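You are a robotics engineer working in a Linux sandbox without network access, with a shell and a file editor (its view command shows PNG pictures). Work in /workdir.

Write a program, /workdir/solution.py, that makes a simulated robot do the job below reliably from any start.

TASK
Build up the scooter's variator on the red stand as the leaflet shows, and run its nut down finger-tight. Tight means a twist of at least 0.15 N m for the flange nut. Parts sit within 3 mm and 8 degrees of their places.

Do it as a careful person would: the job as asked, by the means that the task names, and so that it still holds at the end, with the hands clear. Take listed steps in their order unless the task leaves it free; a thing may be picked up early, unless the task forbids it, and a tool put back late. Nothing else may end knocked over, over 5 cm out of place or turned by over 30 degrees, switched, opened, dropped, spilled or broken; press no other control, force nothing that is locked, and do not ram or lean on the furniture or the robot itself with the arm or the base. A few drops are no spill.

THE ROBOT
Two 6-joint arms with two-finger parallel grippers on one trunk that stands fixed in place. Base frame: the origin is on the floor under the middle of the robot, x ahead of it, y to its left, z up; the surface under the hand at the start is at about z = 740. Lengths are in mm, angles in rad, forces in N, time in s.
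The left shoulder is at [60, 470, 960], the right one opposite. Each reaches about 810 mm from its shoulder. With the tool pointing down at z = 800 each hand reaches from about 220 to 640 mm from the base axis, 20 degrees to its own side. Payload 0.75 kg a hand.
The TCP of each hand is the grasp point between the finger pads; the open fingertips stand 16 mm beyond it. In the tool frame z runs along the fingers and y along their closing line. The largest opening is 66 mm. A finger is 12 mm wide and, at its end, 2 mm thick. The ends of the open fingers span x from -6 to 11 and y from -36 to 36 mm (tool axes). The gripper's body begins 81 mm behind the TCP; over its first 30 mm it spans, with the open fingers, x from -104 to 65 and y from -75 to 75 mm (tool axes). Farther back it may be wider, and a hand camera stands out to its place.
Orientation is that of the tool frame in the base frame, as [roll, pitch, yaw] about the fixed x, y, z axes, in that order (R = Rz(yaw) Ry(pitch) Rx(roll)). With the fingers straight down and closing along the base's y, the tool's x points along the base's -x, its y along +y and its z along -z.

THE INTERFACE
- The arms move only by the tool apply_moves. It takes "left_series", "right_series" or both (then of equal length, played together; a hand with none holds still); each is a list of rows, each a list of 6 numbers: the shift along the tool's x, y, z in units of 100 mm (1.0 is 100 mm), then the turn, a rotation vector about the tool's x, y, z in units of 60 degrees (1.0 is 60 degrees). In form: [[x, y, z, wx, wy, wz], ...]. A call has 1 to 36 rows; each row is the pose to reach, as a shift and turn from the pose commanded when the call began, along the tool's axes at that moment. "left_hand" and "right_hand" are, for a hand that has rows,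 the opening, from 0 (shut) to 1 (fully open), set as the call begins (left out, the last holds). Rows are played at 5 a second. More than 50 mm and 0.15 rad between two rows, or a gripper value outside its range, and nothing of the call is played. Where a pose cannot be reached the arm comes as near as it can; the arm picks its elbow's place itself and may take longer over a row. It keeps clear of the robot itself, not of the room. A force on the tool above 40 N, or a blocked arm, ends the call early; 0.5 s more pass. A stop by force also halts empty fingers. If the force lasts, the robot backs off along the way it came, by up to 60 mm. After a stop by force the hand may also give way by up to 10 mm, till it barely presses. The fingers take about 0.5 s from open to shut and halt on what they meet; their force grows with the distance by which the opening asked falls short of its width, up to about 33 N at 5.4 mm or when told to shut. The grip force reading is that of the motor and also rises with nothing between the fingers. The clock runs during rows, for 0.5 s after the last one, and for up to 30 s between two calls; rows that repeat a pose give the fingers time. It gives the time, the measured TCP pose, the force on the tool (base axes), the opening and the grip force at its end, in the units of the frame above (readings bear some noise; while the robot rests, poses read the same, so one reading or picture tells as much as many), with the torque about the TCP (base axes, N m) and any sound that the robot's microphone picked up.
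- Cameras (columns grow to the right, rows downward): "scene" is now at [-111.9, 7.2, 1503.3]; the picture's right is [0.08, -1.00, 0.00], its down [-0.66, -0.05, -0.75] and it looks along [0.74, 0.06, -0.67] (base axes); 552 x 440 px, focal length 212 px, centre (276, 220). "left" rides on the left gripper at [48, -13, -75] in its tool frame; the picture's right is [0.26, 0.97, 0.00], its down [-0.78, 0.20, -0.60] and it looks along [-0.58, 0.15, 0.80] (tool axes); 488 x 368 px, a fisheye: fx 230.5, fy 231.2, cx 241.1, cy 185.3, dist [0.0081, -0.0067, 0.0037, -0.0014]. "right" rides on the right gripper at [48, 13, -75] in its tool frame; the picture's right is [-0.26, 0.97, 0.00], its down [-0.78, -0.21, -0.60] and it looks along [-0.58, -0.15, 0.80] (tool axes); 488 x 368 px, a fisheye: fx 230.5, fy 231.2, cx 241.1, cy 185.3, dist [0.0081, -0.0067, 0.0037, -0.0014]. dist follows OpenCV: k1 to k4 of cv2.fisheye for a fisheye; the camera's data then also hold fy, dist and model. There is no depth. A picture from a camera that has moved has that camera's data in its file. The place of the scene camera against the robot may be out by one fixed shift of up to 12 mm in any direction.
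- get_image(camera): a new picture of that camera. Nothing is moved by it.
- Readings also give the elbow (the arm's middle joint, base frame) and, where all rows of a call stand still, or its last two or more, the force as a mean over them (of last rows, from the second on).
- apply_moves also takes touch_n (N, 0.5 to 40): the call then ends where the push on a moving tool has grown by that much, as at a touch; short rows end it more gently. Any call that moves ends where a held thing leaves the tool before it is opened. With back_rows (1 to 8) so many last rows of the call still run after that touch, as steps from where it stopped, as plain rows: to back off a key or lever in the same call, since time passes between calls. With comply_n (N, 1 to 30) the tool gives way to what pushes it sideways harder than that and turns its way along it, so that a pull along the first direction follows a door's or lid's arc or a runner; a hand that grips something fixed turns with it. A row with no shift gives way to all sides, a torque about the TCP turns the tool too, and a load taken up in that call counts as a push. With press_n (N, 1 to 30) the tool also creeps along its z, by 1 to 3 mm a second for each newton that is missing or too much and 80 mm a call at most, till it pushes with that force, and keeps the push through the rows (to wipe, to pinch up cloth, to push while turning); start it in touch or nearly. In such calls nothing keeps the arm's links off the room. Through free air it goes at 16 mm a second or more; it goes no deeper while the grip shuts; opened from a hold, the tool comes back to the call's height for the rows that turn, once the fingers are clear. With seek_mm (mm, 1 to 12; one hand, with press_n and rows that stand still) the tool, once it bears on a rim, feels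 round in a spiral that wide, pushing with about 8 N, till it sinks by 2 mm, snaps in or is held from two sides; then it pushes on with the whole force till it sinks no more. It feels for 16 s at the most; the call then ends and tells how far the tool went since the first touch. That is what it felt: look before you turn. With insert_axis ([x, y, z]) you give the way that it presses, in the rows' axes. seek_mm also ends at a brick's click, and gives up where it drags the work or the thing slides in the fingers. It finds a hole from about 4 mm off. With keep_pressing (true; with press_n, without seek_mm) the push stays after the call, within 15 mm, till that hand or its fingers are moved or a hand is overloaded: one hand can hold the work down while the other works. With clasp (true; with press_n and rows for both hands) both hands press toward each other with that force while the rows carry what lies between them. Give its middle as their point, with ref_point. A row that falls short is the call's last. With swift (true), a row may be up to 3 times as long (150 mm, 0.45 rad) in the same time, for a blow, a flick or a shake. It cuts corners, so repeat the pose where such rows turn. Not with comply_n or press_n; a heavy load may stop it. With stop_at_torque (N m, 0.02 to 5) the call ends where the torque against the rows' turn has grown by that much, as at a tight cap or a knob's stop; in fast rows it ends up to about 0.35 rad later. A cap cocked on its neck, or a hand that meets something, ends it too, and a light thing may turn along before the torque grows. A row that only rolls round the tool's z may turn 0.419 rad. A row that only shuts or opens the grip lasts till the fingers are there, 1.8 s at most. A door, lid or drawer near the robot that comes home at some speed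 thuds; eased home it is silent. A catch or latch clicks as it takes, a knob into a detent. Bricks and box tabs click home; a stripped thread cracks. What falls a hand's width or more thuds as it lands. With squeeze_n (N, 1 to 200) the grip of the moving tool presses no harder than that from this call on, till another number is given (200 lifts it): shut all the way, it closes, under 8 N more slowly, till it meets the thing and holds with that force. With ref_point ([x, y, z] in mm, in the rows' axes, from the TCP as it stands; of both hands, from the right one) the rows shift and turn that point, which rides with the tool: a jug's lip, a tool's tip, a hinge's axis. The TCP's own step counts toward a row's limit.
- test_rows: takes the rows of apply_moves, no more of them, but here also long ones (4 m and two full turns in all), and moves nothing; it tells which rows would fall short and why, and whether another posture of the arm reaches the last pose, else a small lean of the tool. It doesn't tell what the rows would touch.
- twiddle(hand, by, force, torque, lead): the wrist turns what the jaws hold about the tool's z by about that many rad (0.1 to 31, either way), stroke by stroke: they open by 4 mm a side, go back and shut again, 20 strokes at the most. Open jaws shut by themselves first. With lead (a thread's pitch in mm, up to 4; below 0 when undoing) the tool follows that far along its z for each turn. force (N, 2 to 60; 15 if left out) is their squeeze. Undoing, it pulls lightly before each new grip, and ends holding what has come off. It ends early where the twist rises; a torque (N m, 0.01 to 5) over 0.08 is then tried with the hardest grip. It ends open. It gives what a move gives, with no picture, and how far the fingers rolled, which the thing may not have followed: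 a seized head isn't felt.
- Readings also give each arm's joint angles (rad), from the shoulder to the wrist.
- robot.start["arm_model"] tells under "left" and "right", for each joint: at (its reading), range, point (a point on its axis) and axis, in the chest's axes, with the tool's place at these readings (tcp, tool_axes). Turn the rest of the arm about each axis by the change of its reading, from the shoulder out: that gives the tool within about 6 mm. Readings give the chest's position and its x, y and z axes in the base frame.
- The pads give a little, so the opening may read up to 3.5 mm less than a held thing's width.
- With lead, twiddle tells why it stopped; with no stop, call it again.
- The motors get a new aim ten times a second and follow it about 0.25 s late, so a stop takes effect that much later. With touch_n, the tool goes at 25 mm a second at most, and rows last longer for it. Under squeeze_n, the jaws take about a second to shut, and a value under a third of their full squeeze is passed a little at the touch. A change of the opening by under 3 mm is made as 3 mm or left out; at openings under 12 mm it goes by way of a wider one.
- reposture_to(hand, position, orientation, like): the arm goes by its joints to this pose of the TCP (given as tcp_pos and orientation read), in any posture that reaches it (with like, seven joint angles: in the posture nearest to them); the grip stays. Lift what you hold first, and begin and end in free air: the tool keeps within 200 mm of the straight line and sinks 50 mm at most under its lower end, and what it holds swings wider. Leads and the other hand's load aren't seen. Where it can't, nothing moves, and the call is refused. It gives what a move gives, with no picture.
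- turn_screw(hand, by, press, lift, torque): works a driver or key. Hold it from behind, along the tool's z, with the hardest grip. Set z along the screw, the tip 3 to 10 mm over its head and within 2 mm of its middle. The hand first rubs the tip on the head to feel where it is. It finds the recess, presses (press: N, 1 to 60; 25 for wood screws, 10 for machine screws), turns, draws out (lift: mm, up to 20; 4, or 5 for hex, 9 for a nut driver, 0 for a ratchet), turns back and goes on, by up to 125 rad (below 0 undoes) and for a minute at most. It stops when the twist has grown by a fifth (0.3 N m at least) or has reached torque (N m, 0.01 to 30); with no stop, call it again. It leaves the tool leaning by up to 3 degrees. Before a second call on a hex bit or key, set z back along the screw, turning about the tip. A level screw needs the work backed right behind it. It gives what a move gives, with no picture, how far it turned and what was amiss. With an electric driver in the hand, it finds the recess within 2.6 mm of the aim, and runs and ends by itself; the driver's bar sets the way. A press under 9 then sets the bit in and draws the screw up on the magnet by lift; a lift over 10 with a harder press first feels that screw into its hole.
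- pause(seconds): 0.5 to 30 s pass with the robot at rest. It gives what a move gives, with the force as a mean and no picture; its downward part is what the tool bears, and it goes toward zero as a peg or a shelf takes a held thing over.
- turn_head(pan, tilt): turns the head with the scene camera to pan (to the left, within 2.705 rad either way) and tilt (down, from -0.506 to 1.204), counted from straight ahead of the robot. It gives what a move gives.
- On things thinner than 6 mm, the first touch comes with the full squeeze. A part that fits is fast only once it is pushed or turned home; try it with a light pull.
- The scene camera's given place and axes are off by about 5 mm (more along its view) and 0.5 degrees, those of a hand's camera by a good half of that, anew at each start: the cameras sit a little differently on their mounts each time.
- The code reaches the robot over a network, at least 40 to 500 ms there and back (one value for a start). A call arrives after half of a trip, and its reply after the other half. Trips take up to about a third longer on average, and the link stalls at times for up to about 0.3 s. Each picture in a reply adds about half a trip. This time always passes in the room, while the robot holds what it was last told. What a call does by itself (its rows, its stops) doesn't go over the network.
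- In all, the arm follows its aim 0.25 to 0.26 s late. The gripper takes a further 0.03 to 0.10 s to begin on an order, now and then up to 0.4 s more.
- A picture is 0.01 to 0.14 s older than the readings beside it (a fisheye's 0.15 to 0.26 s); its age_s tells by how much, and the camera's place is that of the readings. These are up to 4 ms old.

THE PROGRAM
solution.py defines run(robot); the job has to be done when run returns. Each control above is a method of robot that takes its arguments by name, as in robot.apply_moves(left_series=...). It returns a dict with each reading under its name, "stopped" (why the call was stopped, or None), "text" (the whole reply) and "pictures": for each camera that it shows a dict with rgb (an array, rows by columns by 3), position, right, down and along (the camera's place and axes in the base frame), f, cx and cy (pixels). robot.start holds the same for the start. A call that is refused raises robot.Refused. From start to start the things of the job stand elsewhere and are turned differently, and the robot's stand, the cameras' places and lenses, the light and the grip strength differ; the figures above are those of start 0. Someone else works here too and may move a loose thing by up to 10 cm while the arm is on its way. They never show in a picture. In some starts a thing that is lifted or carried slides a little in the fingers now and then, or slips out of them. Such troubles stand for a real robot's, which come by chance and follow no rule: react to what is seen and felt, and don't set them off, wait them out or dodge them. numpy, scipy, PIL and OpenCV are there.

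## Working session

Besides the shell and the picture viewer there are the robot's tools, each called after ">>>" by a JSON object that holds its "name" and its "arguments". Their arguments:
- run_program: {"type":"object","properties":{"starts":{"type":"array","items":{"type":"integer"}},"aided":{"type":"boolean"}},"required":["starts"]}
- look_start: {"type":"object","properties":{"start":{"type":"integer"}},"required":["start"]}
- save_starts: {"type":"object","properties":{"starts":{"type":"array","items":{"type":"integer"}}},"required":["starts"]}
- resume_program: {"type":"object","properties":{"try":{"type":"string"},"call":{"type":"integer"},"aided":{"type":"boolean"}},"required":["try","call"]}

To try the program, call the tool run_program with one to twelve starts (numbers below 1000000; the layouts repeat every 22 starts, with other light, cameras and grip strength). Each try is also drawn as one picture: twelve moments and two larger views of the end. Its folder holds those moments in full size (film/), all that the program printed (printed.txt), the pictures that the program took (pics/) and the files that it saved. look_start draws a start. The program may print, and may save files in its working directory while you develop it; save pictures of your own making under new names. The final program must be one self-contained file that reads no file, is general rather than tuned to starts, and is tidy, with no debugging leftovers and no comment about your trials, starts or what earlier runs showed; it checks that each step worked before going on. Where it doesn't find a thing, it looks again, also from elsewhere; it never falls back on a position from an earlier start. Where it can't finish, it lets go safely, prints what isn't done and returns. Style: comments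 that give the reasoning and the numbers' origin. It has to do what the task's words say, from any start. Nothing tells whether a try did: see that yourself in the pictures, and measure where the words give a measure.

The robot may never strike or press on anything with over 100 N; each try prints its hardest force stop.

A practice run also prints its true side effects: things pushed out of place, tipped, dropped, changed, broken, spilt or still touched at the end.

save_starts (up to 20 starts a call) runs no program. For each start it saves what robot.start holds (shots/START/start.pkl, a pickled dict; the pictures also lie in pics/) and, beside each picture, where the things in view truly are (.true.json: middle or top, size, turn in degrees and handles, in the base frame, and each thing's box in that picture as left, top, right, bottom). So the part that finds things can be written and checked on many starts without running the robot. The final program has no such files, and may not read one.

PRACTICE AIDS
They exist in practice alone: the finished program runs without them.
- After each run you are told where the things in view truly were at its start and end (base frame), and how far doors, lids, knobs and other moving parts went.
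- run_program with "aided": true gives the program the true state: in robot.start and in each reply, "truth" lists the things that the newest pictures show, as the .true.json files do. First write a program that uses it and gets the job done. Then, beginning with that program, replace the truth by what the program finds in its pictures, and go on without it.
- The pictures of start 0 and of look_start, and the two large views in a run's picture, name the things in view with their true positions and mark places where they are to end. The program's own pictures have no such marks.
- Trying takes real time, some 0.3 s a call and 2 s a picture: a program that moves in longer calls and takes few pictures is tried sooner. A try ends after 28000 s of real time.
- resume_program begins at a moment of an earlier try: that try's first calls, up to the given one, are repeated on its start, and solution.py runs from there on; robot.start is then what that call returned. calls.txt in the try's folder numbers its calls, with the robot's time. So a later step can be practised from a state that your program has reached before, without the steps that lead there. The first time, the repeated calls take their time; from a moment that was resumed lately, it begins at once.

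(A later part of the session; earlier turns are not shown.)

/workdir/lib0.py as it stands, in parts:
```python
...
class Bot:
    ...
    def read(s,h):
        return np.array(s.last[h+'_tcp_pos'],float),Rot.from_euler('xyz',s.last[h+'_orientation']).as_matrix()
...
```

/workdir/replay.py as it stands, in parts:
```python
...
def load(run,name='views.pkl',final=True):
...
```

```bash
cd /workdir; cat src/i_grasp.py
```

```text
# ---------------------------------------------------------------- choosing grasps

PAD = np.array([3.0, 0, 11])  # the spot of the pads that is laid on a part (tool frame)
# Where each part belongs, in the stand's frame.
SEATS = {"boss": [shift(z=33)],
         "roller": [T @ shift(33.7, 0, 41) @ rx(PI / 2) for T in CHANNELS],
         "plate": [T @ shift(z=59) for T in RIBS],
         "slide": [T @ shift(50, 0, 57.3) for T in RIBS],
         "nut": [shift(z=72)]}
# How far the tool may lean (degrees) as it builds a part in, and how high over the seat it starts.
LEAN = {"boss": 21, "roller": 36, "plate": 11, "slide": 11, "nut": 3}
ENTRY = {"boss": 78, "roller": 30, "plate": 38, "slide": 18, "nut": 25}


def lean(T):
    return np.arccos(np.clip(-T[2, 2], -1, 1)) / DEG


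def pinches(kind):
    """Closing direction, point between the pads, width, and whether it serves to build in."""
    x, y, z = np.eye(3)
    across = ring(1, 0, 24)[:12]
    return {"boss": [(a, h * z, 22, h != 0) for a in across for h in (12, 0, -12)],
            "roller": [(z, 0 * z, 15, True)] + [(a, 0 * z, 20, False) for a in across],
            "plate": [(a, 3.5 * z, 30, True) for a in across],
            "nut": [(a, 2.2 * z, 19, True) for a in across[2::4]]
            + [(a, 2.2 * z, 21.8, False) for a in across[::4]],
            "slide": [(y, 5 * z, 20, True), (x, 2 * z, 12, False), (z, 0 * z, 18.8, False)],
            "stand": [(a, 50 * z, 12, False) for a in across]}[kind]


class Grasp:
    """The tool's pose T in the part's frame, and the part's width there."""

    def __init__(self, T, width, builds, rough=False):
        self.T, self.width, self.builds, self.rough = T, width, builds, rough

    def holds(self, opening):
        """Whether fingers that halted at this opening have the part; the pads give up to 3.5 mm."""
        return (8 if self.rough else self.width - 4.5) < opening < self.width + 2.5

    def moved(self, T):
        return Grasp(self.T @ T, self.width, self.builds, self.rough)


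@functools.lru_cache(None)
def grasps(kind):
    found = []
    for closing, point, width, builds in pinches(kind):
        first = -UP if closing[2] == 0 else np.array([1.0, 0, 0])
        for y, angle in itertools.product((closing, -closing), range(0, 360, 5)):
            T = pose(point, np.c_[np.cross(y, first), y, first]) @ ry(angle * DEG)
            # The nut has to lie on the tool's axis, which is what the wrist turns about.
            T = T @ pose(-PAD * [kind != "nut", 1, 1])
            # The boss is built in by the end that is nearer to the hand.
            found.append(Grasp(T, width, builds and (kind != "boss" or T[2, 2] * point[2] < 0)))
    return found


def rough_grasps(kind, T):
    """Grasps that take no notice of a part's faces: good enough to bring it to a better place."""
    corners = SHAPES[kind].corners @ T[:3, :3].T
    found = []
    for yaw, slant, angle in itertools.product(range(0, 360, 15), (0, -14, 14), range(-50, 51, 10)):
        R = rz(yaw * DEG) @ rx(slant * DEG) @ ry(angle * DEG) @ DOWN
        width = np.ptp(corners @ R[:3, 1])
        if width < 45:
            found.append(Grasp(inv(T) @ pose(T[:3, 3]) @ R @ pose(-PAD), width, False, True))
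    return found


def turns_needed(kind, up):
    """How many quarter turns a part with this direction up is from the way it goes in."""
    if SYMMETRY[kind] == 0:
        up = np.array([norm(up[:2]), 0, abs(up[2])])
    return max(RESTS[kind], key=lambda rest: unit(rest[0]) @ up)[1] if kind != "nut" else \
        round(np.arccos(np.clip(up[2], -1, 1)) / (PI / 2))


def posture_cost(arm, T, lift):
    """The awkwardness of a tool pose that is also needed so much higher; inf if out of reach."""
    q = arm.joints(T, 0.03)
    if q is None or arm.joints(shift(z=lift) @ T) is None:
        return np.inf
    wrist = T[:3, 3] - WRIST * T[:3, 2]
    if norm((wrist - SHOULDER[arm.hand])[:2]) < 190:  # the arm would fold onto itself
        return np.inf
    spare = np.minimum(q - LOWEST, HIGHEST - q)
    return 40 * np.maximum(0.3 - spare, 0).sum() + 1.5 * abs(q[5])


def room_cost(room):
    """Under 2.5 mm of room costs more and more; a little less than none is a mere brush."""
    return 3 * max(2.5 - room, 0) ** 2 if room > -4 else np.inf


class Planner:
    """Chooses how to take a part, and where it then goes: to its seat, or to a better place."""

    def __init__(self, bench, arms):
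        self.bench, self.arms = bench, arms
        self.shunned = []  # places where a part could not be set down

    def free_seats(self, kind):
        return [T for T in SEATS[kind]
                if all(norm((T - taken)[:3, 3]) > 15 for taken in self.bench.seats(kind))]

    def seating(self, arm, kind, grasp, solids):
        """The cost of building a part in with this grasp, and its best pose on the stand."""
        options = []
        for seat, spin in itertools.product(self.free_seats(kind), lookalikes(kind)):
            T = self.bench.stand @ seat @ spin @ grasp.T
            if lean(T) < LEAN[kind]:
                cost = posture_cost(arm, T, ENTRY[kind]) + 0.5 * lean(T)
                options.append((cost, seat @ spin, T))
        best = np.inf, None
        for cost, seat, T in sorted(options, key=lambda option: option[0]):
            if cost >= best[0]:
                break
            cost += room_cost(self.bench.clearance(shift(z=2.5) @ T, grasp.width + 4, solids))
            best = min(best, (cost, seat), key=lambda option: option[0])
        return best

    def spots(self, arm, part, keep_clear=()):
        """Bare places on the mat where the hand has room and reaches down upright, best first."""
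        size = SHAPES[part.kind].radius
        others = [(T[:2, 3], 95 if shape is STAND else shape.radius)
                  for shape, T in self.bench.solids(part)[len(self.bench.fixtures):]]
        others += [(p, 95) for p in keep_clear] + [(p, 10) for p in self.shunned]
        found = []
        for x, y in itertools.product(range(290, 480, 15), range(120, 470, 15)):
            p = np.array([x, arm.side * y, TABLE])
            if norm((p - SHOULDER[arm.hand])[:2]) < 530 and x - size > 245 \
                    and self.bench.floor(p + ring(size + 15, 0, 16)).max() == TABLE:
                room = min([norm(p[:2] - other) - r - size for other, r in others] + [70])
                if room > 22:
                    found.append((0.1 * abs(x - 330) + 0.04 * abs(y - 270) - 0.6 * room, p))
        found.sort(key=lambda item: item[0])
        apart = []
        for _, p in found:
            if len(apart) < 5 and all(norm(p - other) > 40 for other in apart):
                apart.append(p)
        return apart

    def layings(self, kind, grasp):
        """Attitudes in which this grasp can set a part down: cost, turns left, attitude."""
        closing, approach = grasp.T[:3, 1], grasp.T[:3, 2]
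        ups = [unit(up) for up, _ in RESTS[kind]]
        if kind in ("boss", "roller", "nut"):  # these lie on any side
            side = np.cross(closing, UP) if abs(closing[2]) < 0.7 else approach * [1, 1, 0]
            ups = [UP, -UP, unit(side), -unit(side)]
        for up in ups:
            if abs(up @ closing) < 0.26 and up @ approach < -0.45:
                R = upright(up)
                angle = lean(R @ grasp.T)
                # Let go up to 12 degrees askew, a part rights itself, and the hand leans less.
                for less in (0, 6, 12) if angle > 25 else (0,):
                    tipped = turn(unit(np.cross((R @ grasp.T)[:3, 2], -UP)) * less * DEG) @ R
                    yield 0.3 * angle + 0.6 * less, turns_needed(kind, up), tipped

    def laying(self, arm, part, grasp, spots, solids):
        """The cost of setting a part down with this grasp, and its best pose on the mat."""
        best = np.inf, None
        for cost, turns, R in sorted(self.layings(part.kind, grasp), key=lambda o: o[0] + 100 * o[1]):
            height = UP * foot(SHAPES[part.kind], R)
            for (rank, p), yaw in itertools.product(enumerate(spots), range(0, 360, 20)):
                T = pose(p + height) @ rz(yaw * DEG) @ R
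                total = cost + 100 * turns + 2 * rank
                if total < best[0]:
                    total += posture_cost(arm, T @ grasp.T, 35)
                if total < best[0] and turns == 1 and SYMMETRY[part.kind]:
                    # The grasp that is to stand it up will have to lean in from its top.
                    onward = pose(T[:3, 3]) @ rz(heading(T[:, 2])) @ ry(50 * DEG) @ DOWN
                    total += sum(min(posture_cost(arm, onward @ rz(a), 30), 20) for a in (0, PI))
                if total < best[0]:
                    total += room_cost(self.bench.clearance(T @ grasp.T, grasp.width + 10, solids))
                best = min(best, (total, T), key=lambda option: option[0])
        return best

    def picks(self, T, choice):
        """The grasps of a part at T that an arm reaches, cheapest first."""
        found = []
        for grasp in choice:
            tool = T @ grasp.T
            slant = np.arcsin(min(abs(tool[2, 1]), 1)) / DEG
            if lean(tool) < 56 and slant < 46:
                for arm in self.arms:
                    cost = posture_cost(arm, tool, 30) + 0.3 * lean(tool) + 0.6 * slant
                    if cost < np.inf and arm.joints(tool @ shift(z=-30)) is not None:
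                        found.append((cost, arm, grasp))
        return sorted(found, key=lambda item: item[0])

    def fit_in(self, T, grasp, solids):
        """The cost of getting the fingers round a part, the grasp as it fits, and the opening."""
        best = np.inf, None, None
        for back, play in itertools.product((0, 1.5, 3), (12, 7)):
            cost = 2.5 * back + 12 - play
            if cost < best[0]:
                shorter = grasp.moved(shift(z=-back))
                cost += room_cost(min(self.bench.clearance(T @ shorter.T @ shift(z=-away),
                                                           grasp.width + play, solids)
                                      for away in (0, 15)))
                best = min(best, (cost, shorter, grasp.width + play), key=lambda option: option[0])
        return best

    def plan(self, part, build=True, keep_clear=()):
        """Arm, grasp, opening, and whether the part can go straight to its seat; or None."""
        kind, solids = part.kind, self.bench.solids(part)
        spots = {arm: self.spots(arm, part, keep_clear) for arm in self.arms}
        best, picks = (np.inf, None), self.picks(part.T, grasps(kind))
        # A detour by the mat costs 60, and 100 more for each turn that is left after it.
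        for way, extra in ("direct", 0), ("by the mat", 60), ("rough", 110):
            direct = way == "direct"
            if extra >= best[0] or direct and not (build and turns_needed(kind, part.T[2, :3]) == 0):
                continue
            if way == "rough":
                picks = self.picks(part.T, rough_grasps(kind, part.T))
            for cost, arm, grasp in picks:
                if direct and not grasp.builds:
                    continue
                cost += extra + 25 * sum(part.like_a_miss(part.T @ grasp.T))
                least = 0 if direct else min(
                    [c + 100 * left for c, left, _ in self.layings(kind, grasp)] + [np.inf])
                if cost + least >= best[0]:
                    continue
                more, grasp, opening = self.fit_in(part.T, grasp, solids)
                if cost + more + least >= best[0]:
                    continue
                if direct:
                    more += self.seating(arm, kind, grasp, solids)[0]
                else:
                    more += self.laying(arm, part, grasp, spots[arm], solids)[0]
                best = min(best, (cost + more, (arm, grasp, opening, direct)), key=lambda o: o[0])
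        print("plan %s cost %.0f" % (part.kind, best[0]), best[1] and (best[1][0].hand, round(best[1][1].width, 1), "lean %.0f" % lean(part.T @ best[1][1].T), round(best[1][2]), best[1][3], "rough" * best[1][1].rough))  #D
        return best[1]
```

```bash
cd /workdir; cat src/k_steps.py
```

```text
STEPS = ("boss", 1), ("roller", 6), ("plate", 1), ("slide", 3), ("nut", 1)  # as on the leaflet
# Where a part is tried in turn (tool x and y, mm). The camera judges x worst, along its view.
SEARCH = (0, 0), (0, 0), (1.8, 0), (-1.8, 0), (0, 1.6), (0, -1.6), (3.5, 0), (-3.5, 0)
SKIRT = STAND.points[np.linalg.norm(STAND.points[:, :2], axis=1) > 61][::3]  # foot and rim


class Fitter(Worker):
    """Builds the variator."""

    goal = None  # the place chosen for the stand

    # ------------------------------------------------------------ bringing the stand near

    def track_of(self, start, goal):
        """The points that the stand's skirt passes on the straight way between two places."""
        ways = np.linspace(start, goal, 14) - self.bench.stand[:2, 3]
        return np.concatenate([carry(shift(*way) @ self.bench.stand, SKIRT) for way in ways])

    def board_room(self, start, goal):
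        gaps = ndimage.distance_transform_edt(self.bench.heights == TABLE) * CELL
        cells = np.round((self.track_of(start, goal)[:, :2] - GRID[0, 0]) / CELL).astype(int).clip(0)
        return np.percentile(gaps[cells[:, 0], cells[:, 1]], 0.3)

    def working_place(self):
        """Where both arms reach all round the stud with the hand upright, clear of the boards.

        The slides go in farthest out and have to be upright, so their side is favoured.
        """
        side = np.sign(sum(part.p[1] for part in self.candidates("slide")))
        places = [np.array([x, y], float) for x in (335, 345, 355, 365) for y in range(-30, 31, 6)]
        return min(places, key=lambda p: abs(p[0] - 338) / 10 + abs(p[1] - 18 * side) / 5
                   - min(self.board_room(p, p), 10))

    def next_stop(self):
        """The working place, or a place beside it where a board's corner bars the straight way."""
        here = self.bench.stand[:2, 3]
        if here[0] < self.goal[0] + 25:
            return self.goal
        return min((self.goal + (0, aside) for aside in range(-96, 97, 8)),
                   key=lambda p: abs(p[1] - self.goal[1]) - 10 * min(self.board_room(here, p), 15))

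    def stud_grasp(self, goal):
        """An arm and a grasp low on the stud that hold for the whole way to goal."""
        here, solids = self.bench.stand, self.bench.solids()
        move = shift(*(goal - here[:2, 3]) * 1.15)
        best = np.inf, None, None
        for cost, arm, grasp in self.planner.picks(here, grasps("stand")):
            T = here @ grasp.T
            # Pulled across the pads the round stud creeps out, so a pad's face should push it.
            across = norm(np.cross(T[:3, 1], unit(move[:3, 3])))
            cost += posture_cost(arm, move @ T, 30) + 100 * across ** 2
            if cost < best[0]:
                cost += room_cost(self.bench.clearance(T, 28, solids) - 1)
                best = min(best, (cost, arm, T), key=lambda option: option[0])
        return best[1:]

    def drag(self, goal):
        arm, T = self.stud_grasp(goal)
        if arm is None:
            raise Trouble("the stand is out of reach")
        print("drag", arm.hand, goal, "lean %.0f" % lean(T))  #D
        G = inv(self.bench.stand) @ T
        self.travel(arm, T @ shift(z=-55), 28)
        seen = self.sight(arm.look(), 2 * DEG)
        if seen is None:
            return
        T = seen @ G
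        for back in 25, 0:
            arm.glide(T @ shift(z=-back), spacing=6)
            arm.settle(T @ shift(z=-back), 1.5)
        arm.grip(0)
        start, way = arm.tool, np.r_[goal - seen[:2, 3], 0]
        # The stand takes some 13 N to slide. The arm gives under that, most of all round its
        # shoulder, so the aim runs ahead by a lead that is corrected after each leg.
        outward = unit((start[:3, 3] - SHOULDER[arm.hand]) * [1, 1, 0])
        lead, last = 22 * unit(way) - 14 * (unit(way) @ outward) * outward + 2 * UP, start
        for gone in [*np.arange(15, norm(way) - 10, 35), norm(way)]:
            if not 7 < arm.width < 14:
                break
            aim = pose(gone * unit(way) + lead) @ start
            arm.follow(arm.line(aim, last, spacing=6), free=False)
            behind = (gone * unit(way) - (arm.tool - start)[:3, 3]) * [1, 1, 0]
            print("  drag behind", behind, arm.reply[arm.hand + "_wrist_force"], D6(gap(arm.tool, start)))  #D
            if arm.reply["stopped"] or norm(behind) > 22:  # something is in the way
                break
            lead, last = lead + 0.7 * behind, aim
        arm.command_known = False  # anchoring the command anew takes the strain off the arm
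        self.bench.stand = pose((arm.tool - start)[:3, 3] * [1, 1, 0]) @ self.bench.stand
        self.let_go(arm, 30, 60)

    def relocate_stand(self):
        """Find the stand again after it has moved."""
        self.stay += 1
        for distance in 175, 260, 330:
            for arm in sorted(self.arms, key=lambda arm: norm((arm.tool - self.bench.stand)[:3, 3])):
                view = self.view_of(arm, carry(self.bench.stand, 45 * UP), distance, off=8)
                if view is None:
                    continue
                if self.sight(view, 10 * DEG) is None:
                    fit = discover_stand(Colours(view))
                    if fit is None or fit.agree < 0.4:
                        continue
                    turns = [fit.T @ rz(k * PI / 3) for k in range(6)]
                    self.bench.stand = max(turns, key=lambda T: likeness(view, MARKS, [T], 0.8)[0]
                                           - 0.15 * norm(gap(T, self.bench.stand)[3:]))
                    if self.sight(view, 2 * DEG) is None:
                        continue
                return self.recalibrate()
        raise Trouble("the red stand was lost from sight")

    def bring_stand_near(self):
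        """No hand reaches down upright over the stand where it is put, so slide it nearer."""
        if self.goal is None:
            self.goal = self.working_place()
        for _ in range(8):
            # Once parts are in, a little creeping under the pushes is let pass.
            if self.bench.from_stud(np.r_[self.goal, 0]) < (25 if self.bench.fitted else 11):
                return
            stop = self.next_stop()
            track = self.track_of(self.bench.stand[:2, 3], stop)
            blocking = [part for part in self.bench.parts
                        if part.failures < 3 and self.bench.from_stud(part.p) > RIM
                        and part.solid[0].distance(carry(inv(part.T), track)).min() < 10]
            print("goal", self.goal, stop, "blocking", [(p.kind, p.p.round()) for p in blocking])  #D
            for part in blocking:
                self.clear_away(part, [self.goal, stop])
            if not blocking:
                self.drag(stop)
                self.relocate_stand()
        raise Trouble("the stand could not be brought within reach")

    # ------------------------------------------------------------ looking at the work

    def stand_in(self, view):
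        """The stand's pose as a hand close over it sees it; what is hidden is taken as known."""
        bench, behind = self.bench, copy.copy(view)
        behind.screens = view.screens + self.fitted_solids()
        prior = spread((2, 2, 1), (0.3, 0.3, 0.6))
        fit = fit_edges([behind], STAND, bench.stand, prior, (5, 4, 3, 2, 2))
        if fit.agree < 0.7:
            found = sweep(behind, STAND, bench.stand, 2.5 * DEG)[0]
            starts = [pose(view.on_level(view.pixel(found[:3, 3]), TABLE), bench.stand[:3, :3])]
            starts += [pose(aside) @ bench.stand for aside in ring(3.5, 0, 6)]
            other = max((fit_edges([behind], STAND, T, spread((3, 3, 1), (0.3, 0.3, 2)))
                         for T in starts), key=lambda fit: fit.agree)
            fit = other if other.agree > fit.agree + 0.1 else fit
        print("  stand in", view.index, view.arm.hand, "%.2f" % fit.agree, fit.count, D6(gap(fit.T, bench.stand)))  #D
        dev_mark(view, "stand", fit.T)  #D
        if fit.agree < 0.4 and fit.count > 40:
            raise Trouble("the stand is no longer where it was")
        # The stand creeps when it is pushed. The first 1.5 mm may as well be the arm's own error.
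        d = gap(fit.T, bench.stand) * [1, 1, 0, 0, 0, 1]
        crept = 1 - 1.5 / max(norm(d[:2]), 1.5) if fit.agree > 0.7 else 0
        bench.stand = nudge(bench.stand, d * max(0.5 * min(fit.count / 400, 1), crept))
        return fit.T

    def work_picture(self, view):
        """A picture of the stand, placed by the stand itself so that the arm's errors drop out."""
        seen = self.stand_in(view)
        view, move = copy.copy(view), self.bench.stand @ inv(seen)
        view.T, view.screens = move @ view.T, [(shape, move @ T) for shape, T in view.screens]
        return Colours(view), self.bench.stand

    def measure(self, kind, seat, pictures):
        """The fit of a part at its seat, and its pose in the stand's frame."""
        others = [(STAND, np.eye(4))] + [(SHAPES[other], T) for other, T in self.bench.fitted
                                         if T is not seat]
        placed = []
        for colours, stand in pictures:
            placed.append(colours.among([]))
            view = placed[-1].view
            view.T = inv(stand) @ view.T
            view.screens = [(shape, inv(stand) @ T) for shape, T in view.screens] + others
        fits = []
        # A wide search may catch on the edges beside a part, so it has to be clearly better.
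        for prior, spans, doubt in ((spread(1.2, 4), (3, 3, 2, 2), 0),
                                    (spread(2.5, 6), (6, 5, 4, 3, 3, 2, 2), 0.03)):
            fit = fit_edges([colours.view for colours in placed], SHAPES[kind], seat, prior, spans)
            each = [refit(colours, kind, fit.T, spread(0.5, 1), (2, 2)) for colours in placed]
            fit.score = np.average([one.score for one in each],
                                   weights=[one.count + 1 for one in each]) - doubt
            fits.append(fit)
        fit = max(fits, key=lambda fit: fit.score)
        for colours, one in zip(placed, each):  #D
            dev_mark(_VIEWS[colours.view.index], kind, _VIEWS[colours.view.index].T @ inv(colours.view.T) @ fit.T, "seat %.2f" % one.score)  #D
        return fit

    def sits_well(self, kind, seat, fit):
        """The task allows 3 mm and 8 degrees; the plate must also leave room for the slides."""
        off = gap(inv(seat) @ fit.T, np.eye(4))
        angles = off[3:5] if kind in ("boss", "roller", "nut") else off[3:]
        print("  seat", kind, "%.2f %.2f %d" % (fit.score, fit.agree, fit.count), P6(fit.T), D6(off))  #D
        return (fit.score > 0.33 and np.abs(off[:3]).max() < 2.8
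                and norm(angles) < (2 if kind == "plate" else 6.5) * DEG)

    def inspect(self, arm, kind, seats):
        """Check some seats from two sides, or from four when in doubt. True if all is well.

        A part that does not sit well is listed as loose again, so that it is built in anew.
        """
        bench, pictures = self.bench, []
        middle = np.mean([seat[:3, 3] for seat in seats], 0)
        for tilt, swings in (22, (-55, 45)), (0, (-130, 110)):  # slanting views tell the height
            for swing in swings:
                view = self.view_of(arm, carry(bench.stand, middle), 145, lean=tilt, swing=swing, off=8)
                if view is not None:
                    pictures.append(self.work_picture(view))
            fits = [(seat, self.measure(kind, seat, pictures)) for seat in seats if pictures]
            wrong = [(seat, fit) for seat, fit in fits if not self.sits_well(kind, seat, fit)]
            if not wrong:
                return True
        for seat, fit in wrong:
            print(f"a {kind} does not sit well")
            bench.fitted = [item for item in bench.fitted if item[1] is not seat]
            if fit.score > 0.33:
                bench.parts.append(Part(COLOUR[kind], bench.stand @ fit.T, kind))
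        note_small_parts([colours for colours, _ in pictures], bench)
        return False

    # ------------------------------------------------------------ building in

    def aim(self, arm, kind, grasp, seat):
        """The tool's pose with the held part in its seat, from one picture of both."""
        place = self.stand_in(self.check_hold(arm, kind, grasp)) @ seat
        T = place @ grasp.T
        if kind == "nut" and lean(T) < 8:  # the wrist turns it, so the hand has to be upright
            T = pose(place[:3, 3]) @ upright(-T[:3, 2]) @ pose(-place[:3, 3]) @ T
        if arm.joints(T, -0.05) is None or lean(T) > LEAN[kind] + 8:
            raise Trouble(f"the {kind} has turned in the fingers")
        return T

    def height(self, arm, T):
        return (arm.tool - T)[2, 3]

    def feel_in(self, arm, kind, grasp, seat, top, coax=None):
        """Lower a part into the opening that it meets at this height over its seat.

        Where it lands on the rim, it is lifted, measured again and tried a little aside.
        Returns the tool's pose with the part in its seat.
        """
        for aside in [(x, y) for x, y in SEARCH if kind != "roller" or x == 0]:
            T = self.aim(arm, kind, grasp, seat) @ shift(*aside)
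            sunk = top - 4.5
            if kind == "roller":  # the fingertips, too thick for the channel, stop on its walls
                sunk = max(5.2, TABLE + WALLS - carry(T, TIPS)[:, 2].min() + 2)
            arm.glide(shift(z=top + 4) @ T, spacing=3)
            arm.settle(shift(z=top + 4) @ T, 0.9)
            over = gap(arm.tool, T)  #D
            arm.glide(shift(z=sunk - 3.5) @ T, spacing=2.5, free=False)
            print("  feel", aside, "over", D6(over), "then", D6(gap(arm.tool, T)), "top %.1f" % top, arm.reply[arm.hand + "_wrist_force"])  #D
            if coax and self.height(arm, T) > sunk - 1.5:
                coax()
                print("  coaxed", (arm.tool - T)[:3, 3])  #D
            if self.height(arm, T) < sunk:
                return T
            arm.glide(shift(z=top + 10) @ T)
        raise Trouble(f"the {kind} does not go in")

    def thread_on(self, arm, kind, grasp, seat, coax=None):
        top = STUD_TOP + foot(SHAPES[kind], seat) - seat[2, 3]
        return self.feel_in(arm, kind, grasp, seat, top, coax)

    def fit_boss(self, arm, grasp, seat):
        T = self.thread_on(arm, "boss", grasp, seat)
        # The fingertips stay over the pulley's hub (40 mm high); the boss slides the rest.
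        tips = carry(T, TIPS)[:, 2].mean() - TABLE
        arm.glide(shift(z=max(44 - tips, 3)) @ T, spacing=5, free=False)
        print("  down", D6(gap(arm.tool, T)), arm.reply[arm.hand + "_wrist_force"])  #D

    def fit_roller(self, arm, grasp, seat):
        # Its underside meets the top of the channel's walls 7 mm over the seat.
        self.feel_in(arm, "roller", grasp, seat, 7)

    def fit_plate(self, arm, grasp, seat):
        T = self.thread_on(arm, "plate", grasp, seat)
        arm.glide(shift(z=10) @ T, spacing=4, free=False)
        # More of the stand shows from here, to turn the notches onto the ribs by.
        T = self.aim(arm, "plate", grasp, seat)
        arm.glide(shift(z=5) @ T, spacing=3, free=False)
        arm.glide(T, spacing=3, free=False)
        print("  down", D6(gap(arm.tool, T)), arm.reply[arm.hand + "_wrist_force"])  #D

    def fit_slide(self, arm, grasp, seat):
        # Its lower end meets the top of the rib 9 mm over the seat.
        T = self.feel_in(arm, "slide", grasp, seat, 9, lambda: arm.press(6, 6))
        arm.press(10, 10)
        print("  down", D6(gap(arm.tool, T)), arm.reply[arm.hand + "_wrist_force"])  #D

    def fit_nut(self, arm, grasp, seat):
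        def twirl():
            """Turned to and fro under a light push, the nut finds the stud's plain tip."""
            first = -1.4 * np.sign(arm.read[5])
            for angle in first, -first:
                arm.roll(angle, 0.1, press_n=4, stop_at_torque=0.2)

        self.thread_on(arm, "nut", grasp, seat, twirl)
        arm.roll(2 * PI, 0.1, press_n=4, stop_at_torque=0.2)

    def build_in(self, kind):
        arm, grasp = self.fetch(kind)
        seat = self.planner.seating(arm, kind, grasp, self.bench.solids())[1]
        self.travel(arm, shift(z=ENTRY[kind]) @ self.bench.stand @ seat @ grasp.T)
        getattr(self, "fit_" + kind)(arm, grasp, seat)
        self.bench.fitted.append((kind, seat))
        if kind == "nut":
            return
        arm.held = None
        arm.grip(grasp.width + (5 if kind == "roller" else 8))
        arm.withdraw(shift(z=40) @ arm.tool @ shift(z=-10))
        self.inspect(arm, kind, [seat])

    # ------------------------------------------------------------ running the nut down

    def nut_in(self, arm, height):
        """The nut's pose as the open hand round it sees it, and its height: the old, if unclear."""
        view = arm.look()
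        stand, colours = self.stand_in(view), Colours(view)
        flats = heading((inv(stand) @ view.tool)[:, 0])
        fit = max((refit(colours, "nut", stand @ shift(z=z) @ rz(flats + angle * DEG),
                         spread((0.4, 0.4, 3), (1, 1, 10)))
                   for z in range(73, 86, 3) for angle in (-20, 0, 20)), key=lambda fit: fit.score)
        T = inv(stand) @ fit.T
        print("  nut %.2f" % fit.score, P6(T))  #D
        dev_mark(view, "nut", fit.T)  #D
        height = T[2, 3] if fit.score > 0.5 else height
        return pose(carry(stand, height * UP)) @ rz(heading(fit.T[:, 0])), height

    def grip_nut(self, arm, nut, aside):
        """Shut the fingers on two flats, their tips 1.5 mm over the flange, the wrist wound back."""
        holds = [nut @ rz(k * PI / 3) @ DOWN @ shift(-aside, 0, -13.2) for k in range(6)]
        holds = [T for T in holds if arm.joints(T, 0.05) is not None]
        if not holds:
            raise Trouble("the nut is out of reach")
        T = min(holds, key=lambda T: arm.joints(T)[5])
        arm.follow([arm.joints(T)])
        arm.settle(T)
        arm.grip(0)
        if arm.width < 14:  # the bare stud is 12 mm thick
            self.bench.fitted.pop()
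            raise Trouble("the nut is not on the stud")

    def run_nut_down(self):
        """Stroke by stroke of the wrist, 1.25 mm a turn, till it has twice stopped on the twist."""
        top = self.bench.stand @ shift(z=95)
        arm = min(self.arms, key=lambda arm: norm((arm.tool - top)[:3, 3]))
        arm.held, stops, stopped, height = None, 0, False, 80
        if norm((arm.tool - top)[:2, 3]) > 8:
            for above in 25, 0:
                self.travel(arm, shift(z=above) @ pose(top[:3, 3]) @ DOWN, 44)
        for _ in range(20):
            arm.grip(34)
            nut, height = self.nut_in(arm, height)
            # The nut's middle is 79 mm up where the thread takes it, and 72 mm on the hub.
            stops += stopped and height < 75.5
            if stops == 2:
                return self.let_go(arm, 40, 70)
            if stopped:  # a slow short stroke asks for more; past 0.5 rad the pads would jump
                self.grip_nut(arm, nut, 2)
                arm.roll(0.4, 0.02, stop_at_torque=0.28)
            else:
                self.grip_nut(arm, nut, 0)
                arm.roll(2 * PI, 0.1, stop_at_torque=0.18, **{"press_n": 4} if height > 78.5 else {})
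            stopped = "torque" in (arm.reply["stopped"] or "")
            print("  stroke", "q5 %.2f" % arm.read[5], "w %.1f" % arm.width, arm.reply[arm.hand + "_torque"], stopped)  #D
            if stopped and height > 77:  # it binds far from home: ease it, never force it
                arm.roll(-1.5, 0.1)
                stopped = False
        raise Trouble("the nut does not get tight")

    # ------------------------------------------------------------ the whole job

    def rise(self):
        """Lift the hands straight out of whatever they are at."""
        for arm in self.arms:
            if not arm.held and arm.width < 30:
                arm.grip(arm.width + 6)
            arm.withdraw(arm.at(self.raised(arm, arm.q, TABLE + 150)))

    def recover(self):
        """After a mishap nothing is taken as known: empty the hands and look at all again."""
        self.rise()
        self.relocate_stand()
        for arm in self.arms:
            if arm.held:
                self.lay(arm)
        views = [self.view_of(arm, carry(self.bench.stand, 45 * UP), 170, off=8) for arm in self.arms]
        self.take_stock([view for view in views if view] + self.sweep_bench())

    def do_step(self, kind, count):
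        bench, upset = self.bench, False
        for _ in range(count + 7):
            try:
                if upset:
                    self.recover()
                upset = False
                if len(bench.seats(kind)) < count:
                    self.bring_stand_near()
                    self.build_in(kind)
                    dev_save(self, "%s%d" % (kind, len(bench.seats(kind)))) if kind != "nut" else None  #D
                if len(bench.seats(kind)) < count:
                    continue
                if kind == "nut":
                    return self.run_nut_down()
                # Each part was checked as it went in, but a later one may have jogged it.
                if count == 1 or self.inspect(self.nearer_arm(bench.stand[:3, 3]), kind, bench.seats(kind)):
                    return
            except (Trouble, self.robot.Refused) as trouble:
                print(trouble)
                upset = True
        raise Trouble(f"the {kind} step kept going wrong")

    def stand_back(self):
        self.rise()
        for arm in self.arms:
            if arm.held:
                self.lay(arm)
            self.park(arm)


def run(robot):
    robot = Counter(robot)  #D
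    fitter, left = Fitter(robot), dict(STEPS)
    try:
        fitter.get_to_know()
        dev_save(fitter, "survey")  #D
        for kind, count in STEPS:
            fitter.do_step(kind, count)
            del left[kind]
    except Exception as error:
        __import__("traceback").print_exc()  #D
        print(f"stopping: {error}")
    try:
        fitter.stand_back()
    except Exception as error:
        print(f"the hands could not be drawn back: {error}")
    dev_dump()  #D
    print("not done: " + ", ".join(left) if left else "the variator is built and its nut is tight")
```

```bash
cd /workdir; python3 brief.py 025_start128 025_start114 025_start122 | cut -c1-170; grep -h "^leaflet" runs/02[3-5]*/printed.txt; cat > t40.py <<'E'
exec(open('replay.py').read())
import os
for r in sorted(os.listdir('runs')):
    if r[:3] in('023','024','025') and os.path.exists(f'runs/{r}/views.pkl'):
        D=pickle.load(open(f'runs/{r}/views.pkl','rb'))
        L=[t for d in D[:12] for t in (d.get('truth') or []) if 'leaf' in t['name']]
        print(r,L[:1], sorted({t['name'] for d in D for t in (d.get('truth') or [])}) if r.endswith('127') else '')
E
python3 t40.py
```

```text
===== 025_start128 274
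13 calibrated [-0.  -0.1  0.1  1.6  0.6  5.   1.5 -3.7  0.2  0.5  0.3 -1.6  1.1 -0.9 -8.2  2.6] rms 1.64 6
32 goal [335.  18.] [335.  34.] blocking [(None, array([441., 120., 748.]))]
42 goal [335.  18.] [335.  34.] blocking []
43 drag left [335.  34.] lean 50
260 stand in 123 right 0.90 219 (-1.2 -4.4 -0.0 | -0.1 0.2 -0.9)
273 the variator is built and its nut is tight
plans s221 b91 b1 r12 r16 r13 r14 r27 r13 p4 s94 s2 s3 s4 n18
===== 025_start114 288
33 goal [335.  18.] [335.  50.] blocking []
34 drag left [335.  50.] lean 45
46 goal [335.  18.] [335.  18.] blocking []
47 drag left [335.  18.] lean 0
165 right arm stopped: stopped in row 7 (right hand): the held thing left the tool; the commanded pose is now the measured one
166 the plate is not in the fingers as planned
240 the nut is not in the fingers as planned
287 the variator is built and its nut is tight
plans b1 r13 r13 r104 r14 r17 r27 r24 p6 p8 s3 s6 s6 n15 n72 n2
===== 025_start122 331
4 arrived (-1.0 2.6 -16.4 | 1.3 1.0 0.1)
13 calibrated [-0.2  0.5  0.   2.7  0.5  1.2 -4.  -4.5  0.2 -0.  -0.5 -0.  -1.4 -2.1  1.8  0. ] rms 1.66 6
31 goal [335.  18.] [335.  -6.] blocking [(None, array([438.,  28., 748.]))]
34 pre-grasp 19 0.60 (4.6 3.1 -1.3 | 0.8 -0.6 -1.5)
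40 goal [335.  18.] [335.  -6.] blocking []
41 drag right [335.  -6.] lean 25
51 stand in 23 right 0.48 765 (1.5 3.7 0.1 | -0.4 0.2 5.8)
52 stand in 24 left 0.50 753 (-0.0 0.5 -2.3 | -0.9 -0.1 2.3)
54 stand in 25 left 0.57 887 (0.5 -1.0 -3.0 | -1.0 -0.1 5.1)
56 goal [335.  18.] [335.  18.] blocking []
57 drag left [335.  18.] lean 0
58 stand in 26 left 0.48 741 (-0.8 -0.5 0.8 | -0.0 -0.2 0.5)
59 stand in 27 left 0.48 744 (-0.5 -0.2 0.3 | -0.4 -0.1 4.9)
60 stand in 28 right 0.48 712 (-1.6 -2.2 -0.3 | -0.5 0.3 0.4)
62 stand in 29 right 0.51 910 (-0.6 -1.4 -1.7 | 0.2 -0.5 -2.6)
65 goal [335.  18.] [335.  18.] blocking []
66 drag left [335.  18.] lean 0
147 pre-grasp 72 0.67 (4.4 0.7 -1.1 | 1.2 -2.0 -0.1)
150 hold 74 w 18.7 0.79 0.81 73 (3.2 0.5 -5.1 | -0.0 -1.1 0.0)
165 no roller is in sight
330 the variator is built and its nut is tight
plans s183 b2 r14 r11 r14 r101 r14 r94 r17 r22 p1 s109 s4 s6 s82 s6 n85 n2
leaflet 677.2747076979741 [-92.  361.2]
leaflet 698.3464901343042 [-412.   82.]
leaflet 688.1713416117359 [-122.  362.]
leaflet 760.0063330172238 [-244.6  242. ]
leaflet 679.3366728554843 [-122.  342.]
leaflet 706.4207151844814 [-192.   293.5]
leaflet 707.9741795756916 [-269.7  212. ]
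leaflet 712.0476433829696 [-222.  262.]
leaflet 714.3121567624241 [-162.  342.]
023_start101 [{'name': 'leaflet', 'centre': [791.0, 130.0, 873.0], 'size': [420.0, 193.0, 265.0], 'yaw': -97.0, 'tilt': 0, 'foot_top_z': [740.0, 1005.0]}] 
023_start90 [{'name': 'leaflet', 'centre': [794.0, -159.0, 873.0], 'size': [420.0, 193.0, 265.0], 'yaw': -91.0, 'tilt': 0, 'foot_top_z': [740.0, 1005.0]}] 
024_start111 [{'name': 'leaflet', 'centre': [785.0, 120.0, 873.0], 'size': [420.0, 193.0, 265.0], 'yaw': -93.0, 'tilt': 0, 'foot_top_z': [740.0, 1005.0]}] 
024_start118 [{'name': 'leaflet', 'centre': [853.0, -4.0, 873.0], 'size': [420.0, 193.0, 265.0], 'yaw': -88.0, 'tilt': 0, 'foot_top_z': [740.0, 1005.0]}] 
024_start123 [{'name': 'leaflet', 'centre': [791.0, 130.0, 873.0], 'size': [420.0, 193.0, 265.0], 'yaw': -97.0, 'tilt': 0, 'foot_top_z': [740.0, 1005.0]}] 
025_start114 [{'name': 'leaflet', 'centre': [811.0, 39.0, 873.0], 'size': [420.0, 193.0, 265.0], 'yaw': -86.0, 'tilt': 0, 'foot_top_z': [740.0, 1005.0]}] 
025_start122 [{'name': 'leaflet', 'centre': [808.0, -18.0, 873.0], 'size': [420.0, 193.0, 265.0], 'yaw': -96.0, 'tilt': 0, 'foot_top_z': [740.0, 1005.0]}] 
025_start127 [{'name': 'leaflet', 'centre': [815.0, 25.0, 873.0], 'size': [420.0, 193.0, 265.0], 'yaw': -93.0, 'tilt': 0, 'foot_top_z': [740.0, 1005.0]}] ['duster', 'flange nut', 'leaflet', 'parts board', 'ramp plate', 'roller weight', 'slide piece', 'steel boss', 'variator pulley']
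025_start128 [{'name': 'leaflet', 'centre': [815.0, 93.0, 873.0], 'size': [420.0, 193.0, 265.0], 'yaw': -92.0, 'tilt': 0, 'foot_top_z': [740.0, 1005.0]}] 
```

```bash
cd /workdir; sed -n 41,75p runs/025_start122/printed.txt | cut -c1-170; echo; sed -n 143,168p runs/025_start122/printed.txt | cut -c1-170; echo; sed -n 160,172p runs/025_start114/printed.txt | cut -c1-170;  sed -n 234,250p runs/025_start114/printed.txt | cut -c1-170
```

```text
goal [335.  18.] [335.  -6.] blocking []
drag right [335.  -6.] lean 25
  stand in 22 right 0.87 767 (-0.0 0.0 0.2 | 0.1 -0.0 0.0)
  drag behind [-5.5  7.8  0. ] [29.0, 9.0, -3.5] (-9.0 -4.1 -0.3 | 0.0 -1.2 -2.5)
  drag behind [-8.   8.5  0. ] [27.8, 2.4, -2.8] (-40.4 3.8 -0.4 | -0.6 -1.1 -2.9)
  drag behind [-2.1  1.4  0. ] [24.0, 2.9, -2.5] (-80.3 19.5 -1.1 | -0.3 -0.9 -2.8)
  drag behind [ 0.1 -3.1  0. ] [24.1, 4.0, -5.2] (-116.4 32.5 -1.7 | -0.2 -0.8 -2.8)
  drag behind [ 0.8 -3.2  0. ] [24.0, 7.3, -9.6] (-151.0 41.3 -2.2 | -0.0 -0.6 -2.7)
  drag behind [ 2.8 -4.6  0. ] [21.2, 5.5, -5.5] (-187.0 51.3 -2.1 | -0.3 -0.5 -2.6)
  drag behind [ 0.5 -2.1  0. ] [21.1, 6.7, -6.8] (-218.6 57.4 -2.4 | -0.2 -0.4 -2.4)
  drag behind [-0.6 -1.3  0. ] [20.1, 5.5, -4.9] (-232.8 60.5 -2.0 | -0.2 -0.5 -2.3)
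  stand in 23 right 0.48 765 (1.5 3.7 0.1 | -0.4 0.2 5.8)
  stand in 24 left 0.50 753 (-0.0 0.5 -2.3 | -0.9 -0.1 2.3)
   arrived (-0.9 0.6 -7.9 | 0.8 0.4 0.2)
  stand in 25 left 0.57 887 (0.5 -1.0 -3.0 | -1.0 -0.1 5.1)
calibrated [-0.6  0.1  0.   3.8  1.3 -0.9  0.6 -0.5  0.8  0.1 -0.4  0.1 -1.8 -2.3  0.9 -0.1] rms 0.65 11
goal [335.  18.] [335.  18.] blocking []
drag left [335.  18.] lean 0
  stand in 26 left 0.48 741 (-0.8 -0.5 0.8 | -0.0 -0.2 0.5)
  stand in 27 left 0.48 744 (-0.5 -0.2 0.3 | -0.4 -0.1 4.9)
  stand in 28 right 0.48 712 (-1.6 -2.2 -0.3 | -0.5 0.3 0.4)
   arrived (1.0 0.1 -6.1 | -0.5 0.5 0.0)
  stand in 29 right 0.51 910 (-0.6 -1.4 -1.7 | 0.2 -0.5 -2.6)
  stand in 29 right 0.87 939 (-0.0 0.0 0.0 | -0.0 0.0 0.0)
calibrated [-0.6  0.1  0.   3.8  1.3 -0.9  0.5 -0.6  0.8  0.1 -0.4  0.1 -1.8 -2.3  1.  -0. ] rms 0.8 12
goal [335.  18.] [335.  18.] blocking []
drag left [335.  18.] lean 0
  stand in 30 left 0.92 716 (-0.3 1.2 1.0 | 0.0 0.2 -0.1)
  drag behind [ 4.2  0.7 -0. ] [6.9, -27.2, -6.2] (-2.5 13.8 0.3 | -1.0 0.3 -0.8)
  stand in 31 left 0.91 751 (0.2 1.0 0.5 | -0.1 0.0 -2.2)
calibrated [-0.5  0.2 -0.1  3.8  1.3 -0.8  0.3 -0.9  0.7  0.2 -0.5  0.1 -1.8 -2.3  0.9  0. ] rms 0.78 14
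  examine 32 [('boss', '0.72', '[537.9 161.0 761.9 | z -0.40 0.02 0.92 yaw 0.3]'), ('boss', '0.57', '[527.8 162.3 766.7 | z 0.01 0.01 1.00 yaw 2.5]')]
  examine 33 [('boss', '0.66', '[528.2 162.3 766.4 | z -0.01 0.00 1.00 yaw 0.4]'), ('boss', '0.44', '[538.9 161.3 761.3 | z -0.43 0.01 0.90 yaw 0.6]')]
plan boss cost 2 ('left', 22, 'lean 0', 34, True, '')
  pre-grasp 34 0.67 (-0.3 0.1 0.3 | 0.3 -0.0 0.0)

CHECKPOINT roller4 call 246 cpu 44
  examine 69 [('nut', '0.71', '[641.2 -180.9 756.0 | z -0.01 -0.01 1.00 yaw 8.5]'), ('nut', '0.44', '[649.2 -177.9 748.7 | z -0.04 -0.04 1.00 yaw 6.5]')]
  examine 70 [('nut', '0.71', '[641.1 -180.9 756.2 | z -0.01 -0.01 1.00 yaw 8.9]'), ('roller', '0.42', '[639.2 -181.0 755.2 | z 0.16 0.18 0.97 yaw -161.9]')]
  examine 71 [('roller', '0.73', '[665.5 -421.5 748.8 | z -0.01 -0.01 1.00 yaw -0.0]'), ('roller', '0.39', '[665.0 -421.6 750.0 | z 0.97 -0.26 -0.01 yaw -12.0]')]
plan roller cost 94 ('right', 20, 'lean 56', 32, False, '')
  pre-grasp 72 0.67 (4.4 0.7 -1.1 | 1.2 -2.0 -0.1)
  at grasp (-1.2 -1.6 -0.0 | 0.2 -0.3 0.1)
  hold 73 w 18.7 0.73 0.81 68 (-0.8 -0.6 3.1 | -0.2 4.2 0.3)
  hold 74 w 18.7 0.79 0.81 73 (3.2 0.5 -5.1 | -0.0 -1.1 0.0)
   press 2 (0.6 -0.3 -1.2 | 0.0 -0.1 0.0) [-9.0, -5.8, 6.2]
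  laid [336.3 -270.5 751.4 | z 0.86 0.51 0.00 yaw -59.5] foot 741.5 lean 32
  examine 75 [('roller', '0.82', '[336.1 -269.8 751.2 | z -0.87 -0.50 0.01 yaw 35.5]'), ('roller', '0.24', '[337.0 -269.2 749.9 | z 0.13 -0.99 0.01 yaw 95.7]')]
plan roller cost 17 ('right', 15, 'lean 0', 27, True, '')
  pre-grasp 76 0.80 (0.6 0.0 0.2 | 0.7 -1.2 0.2)
  at grasp (-0.3 0.8 -1.1 | -0.1 -0.1 -0.2)
  hold 77 w 14.8 0.79 0.83 66 (1.4 -0.1 0.2 | -0.1 -0.6 0.5)
  hold 78 w 13.7 0.67 0.74 57 (0.1 0.1 -0.8 | 0.0 0.0 -0.1)
  stand in 78 right 0.92 474 (0.1 -1.3 0.3 | -0.1 -0.2 0.0)
  feel (0, 0) over (-0.6 -0.9 6.5 | -0.4 0.2 -0.1) then (-0.3 0.2 2.4 | 0.1 0.1 -0.2) top 7.0 [-6.5, -9.7, 5.2]
  stand in 79 right 0.93 414 (-0.0 0.4 -0.2 | -0.1 0.1 -0.1)
  stand in 80 right 0.86 635 (-0.7 0.0 -0.4 | -0.0 0.2 0.2)
  seat roller 0.74 0.79 152 [30.0 17.1 41.3 | z 0.51 -0.86 -0.07 yaw 31.0] (0.9 0.3 0.2 | 3.8 1.0 0.1)
CHECKPOINT roller5 call 294 cpu 53
no roller is in sight
  stand in 81 right 0.83 620 (0.3 -0.2 -0.6 | -0.3 -0.2 -0.1)
calibrated [-0.5  0.2 -0.1  3.8  1.3 -0.8  0.3 -0.9  0.7  0.2 -0.5  0.2 -1.8 -2.3  0.9  0. ] rms 0.77 15

  seat roller 0.62 0.68 137 [-30.2 16.5 41.1 | z 0.45 0.89 -0.09 yaw 153.4] (0.7 0.1 -0.8 | 5.3 3.4 -0.0)
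  examine 74 [('plate', '0.86', '[471.3 -160.5 763.2 | z -0.16 0.00 0.99 yaw 43.5]'), ('plate', '0.68', '[471.3 -160.5 763.3 | z -0.16 0.00 0.99 yaw -17.0]')]
  examine 75 [('plate', '0.82', '[471.7 -160.5 762.4 | z -0.16 -0.00 0.99 yaw 43.6]'), ('plate', '0.65', '[471.7 -160.5 762.4 | z -0.16 -0.00 0.99 yaw 103.0]')]
plan plate cost 6 ('right', 30, 'lean 9', 42, True, '')
  pre-grasp 76 0.78 (-0.6 0.5 0.7 | -0.2 0.0 -0.1)
  at grasp (-0.3 -0.8 -0.6 | -0.1 -0.1 0.0)
right arm stopped: stopped in row 7 (right hand): the held thing left the tool; the commanded pose is now the measured one
the plate is not in the fingers as planned
  examine 77 [('plate', '0.86', '[468.6 -163.0 762.7 | z -0.16 0.00 0.99 yaw 45.1]'), ('plate', '0.68', '[468.7 -163.0 762.6 | z -0.16 0.00 0.99 yaw -15.4]')]
  examine 78 [('plate', '0.82', '[469.0 -162.9 762.2 | z -0.16 -0.00 0.99 yaw 45.1]'), ('plate', '0.65', '[469.0 -162.9 762.1 | z -0.16 -0.00 0.99 yaw 104.6]')]
plan plate cost 8 ('right', 30, 'lean 9', 42, True, '')
  pre-grasp 79 0.80 (-0.5 0.1 0.5 | -0.1 0.2 -0.0)
  at grasp (1.0 -0.2 -0.7 | -0.2 0.0 0.1)
  seat slide 0.79 0.89 197 [-25.2 43.7 57.3 | z 0.01 0.01 1.00 yaw 119.6] (0.5 -0.0 0.0 | 0.9 -0.0 -0.4)
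  examine 105 [('nut', '0.60', '[591.8 -187.9 756.6 | z -0.01 0.00 1.00 yaw 33.0]'), ('nut', '0.40', '[591.8 -187.8 756.6 | z -0.02 -0.00 1.00 yaw -0.2]')]
  examine 106 [('nut', '0.66', '[593.0 -187.5 754.7 | z -0.05 -0.03 1.00 yaw 33.5]'), ('nut', '0.42', '[593.1 -187.6 754.3 | z -0.02 -0.02 1.00 yaw 1.4]')]
plan nut cost 15 ('right', 19, 'lean 3', 31, True, '')
   arrived (-0.5 -1.4 -6.6 | -0.2 0.6 -0.0)
  pre-grasp 107 0.56 (-0.6 0.2 1.0 | -1.4 0.9 0.1)
  at grasp (1.9 -0.1 2.3 | -0.1 0.4 0.1)
the nut is not in the fingers as planned
  examine 108 [('nut', '0.62', '[592.6 -187.5 757.0 | z -0.02 0.00 1.00 yaw 32.7]'), ('roller', '0.35', '[588.4 -189.0 759.0 | z -0.52 -0.85 0.03 yaw 42.6]')]
plan nut cost 72 ('right', 21.8, 'lean 6', 34, False, '')
  pre-grasp 109 0.59 (-0.3 0.5 0.2 | 0.3 -0.2 -0.1)
  at grasp (0.2 -0.4 0.4 | -0.1 -0.1 0.2)
  hold 110 w 20.8 0.55 0.66 132 (-0.6 -0.0 0.5 | -0.0 -1.7 -0.2)
   arrived (4.1 -0.7 7.1 | 0.8 -0.8 -0.2)
  hold 111 w 20.8 0.63 0.73 133 (0.3 0.0 -0.4 | 0.1 -0.2 -0.1)
   press 2 (0.7 1.1 -4.3 | 0.1 -0.1 0.1) [-4.8, -5.2, 9.2]
  laid [337.9 -266.8 747.8 | z -0.02 -0.01 1.00 yaw 60.2] foot 741.1 lean 4
```

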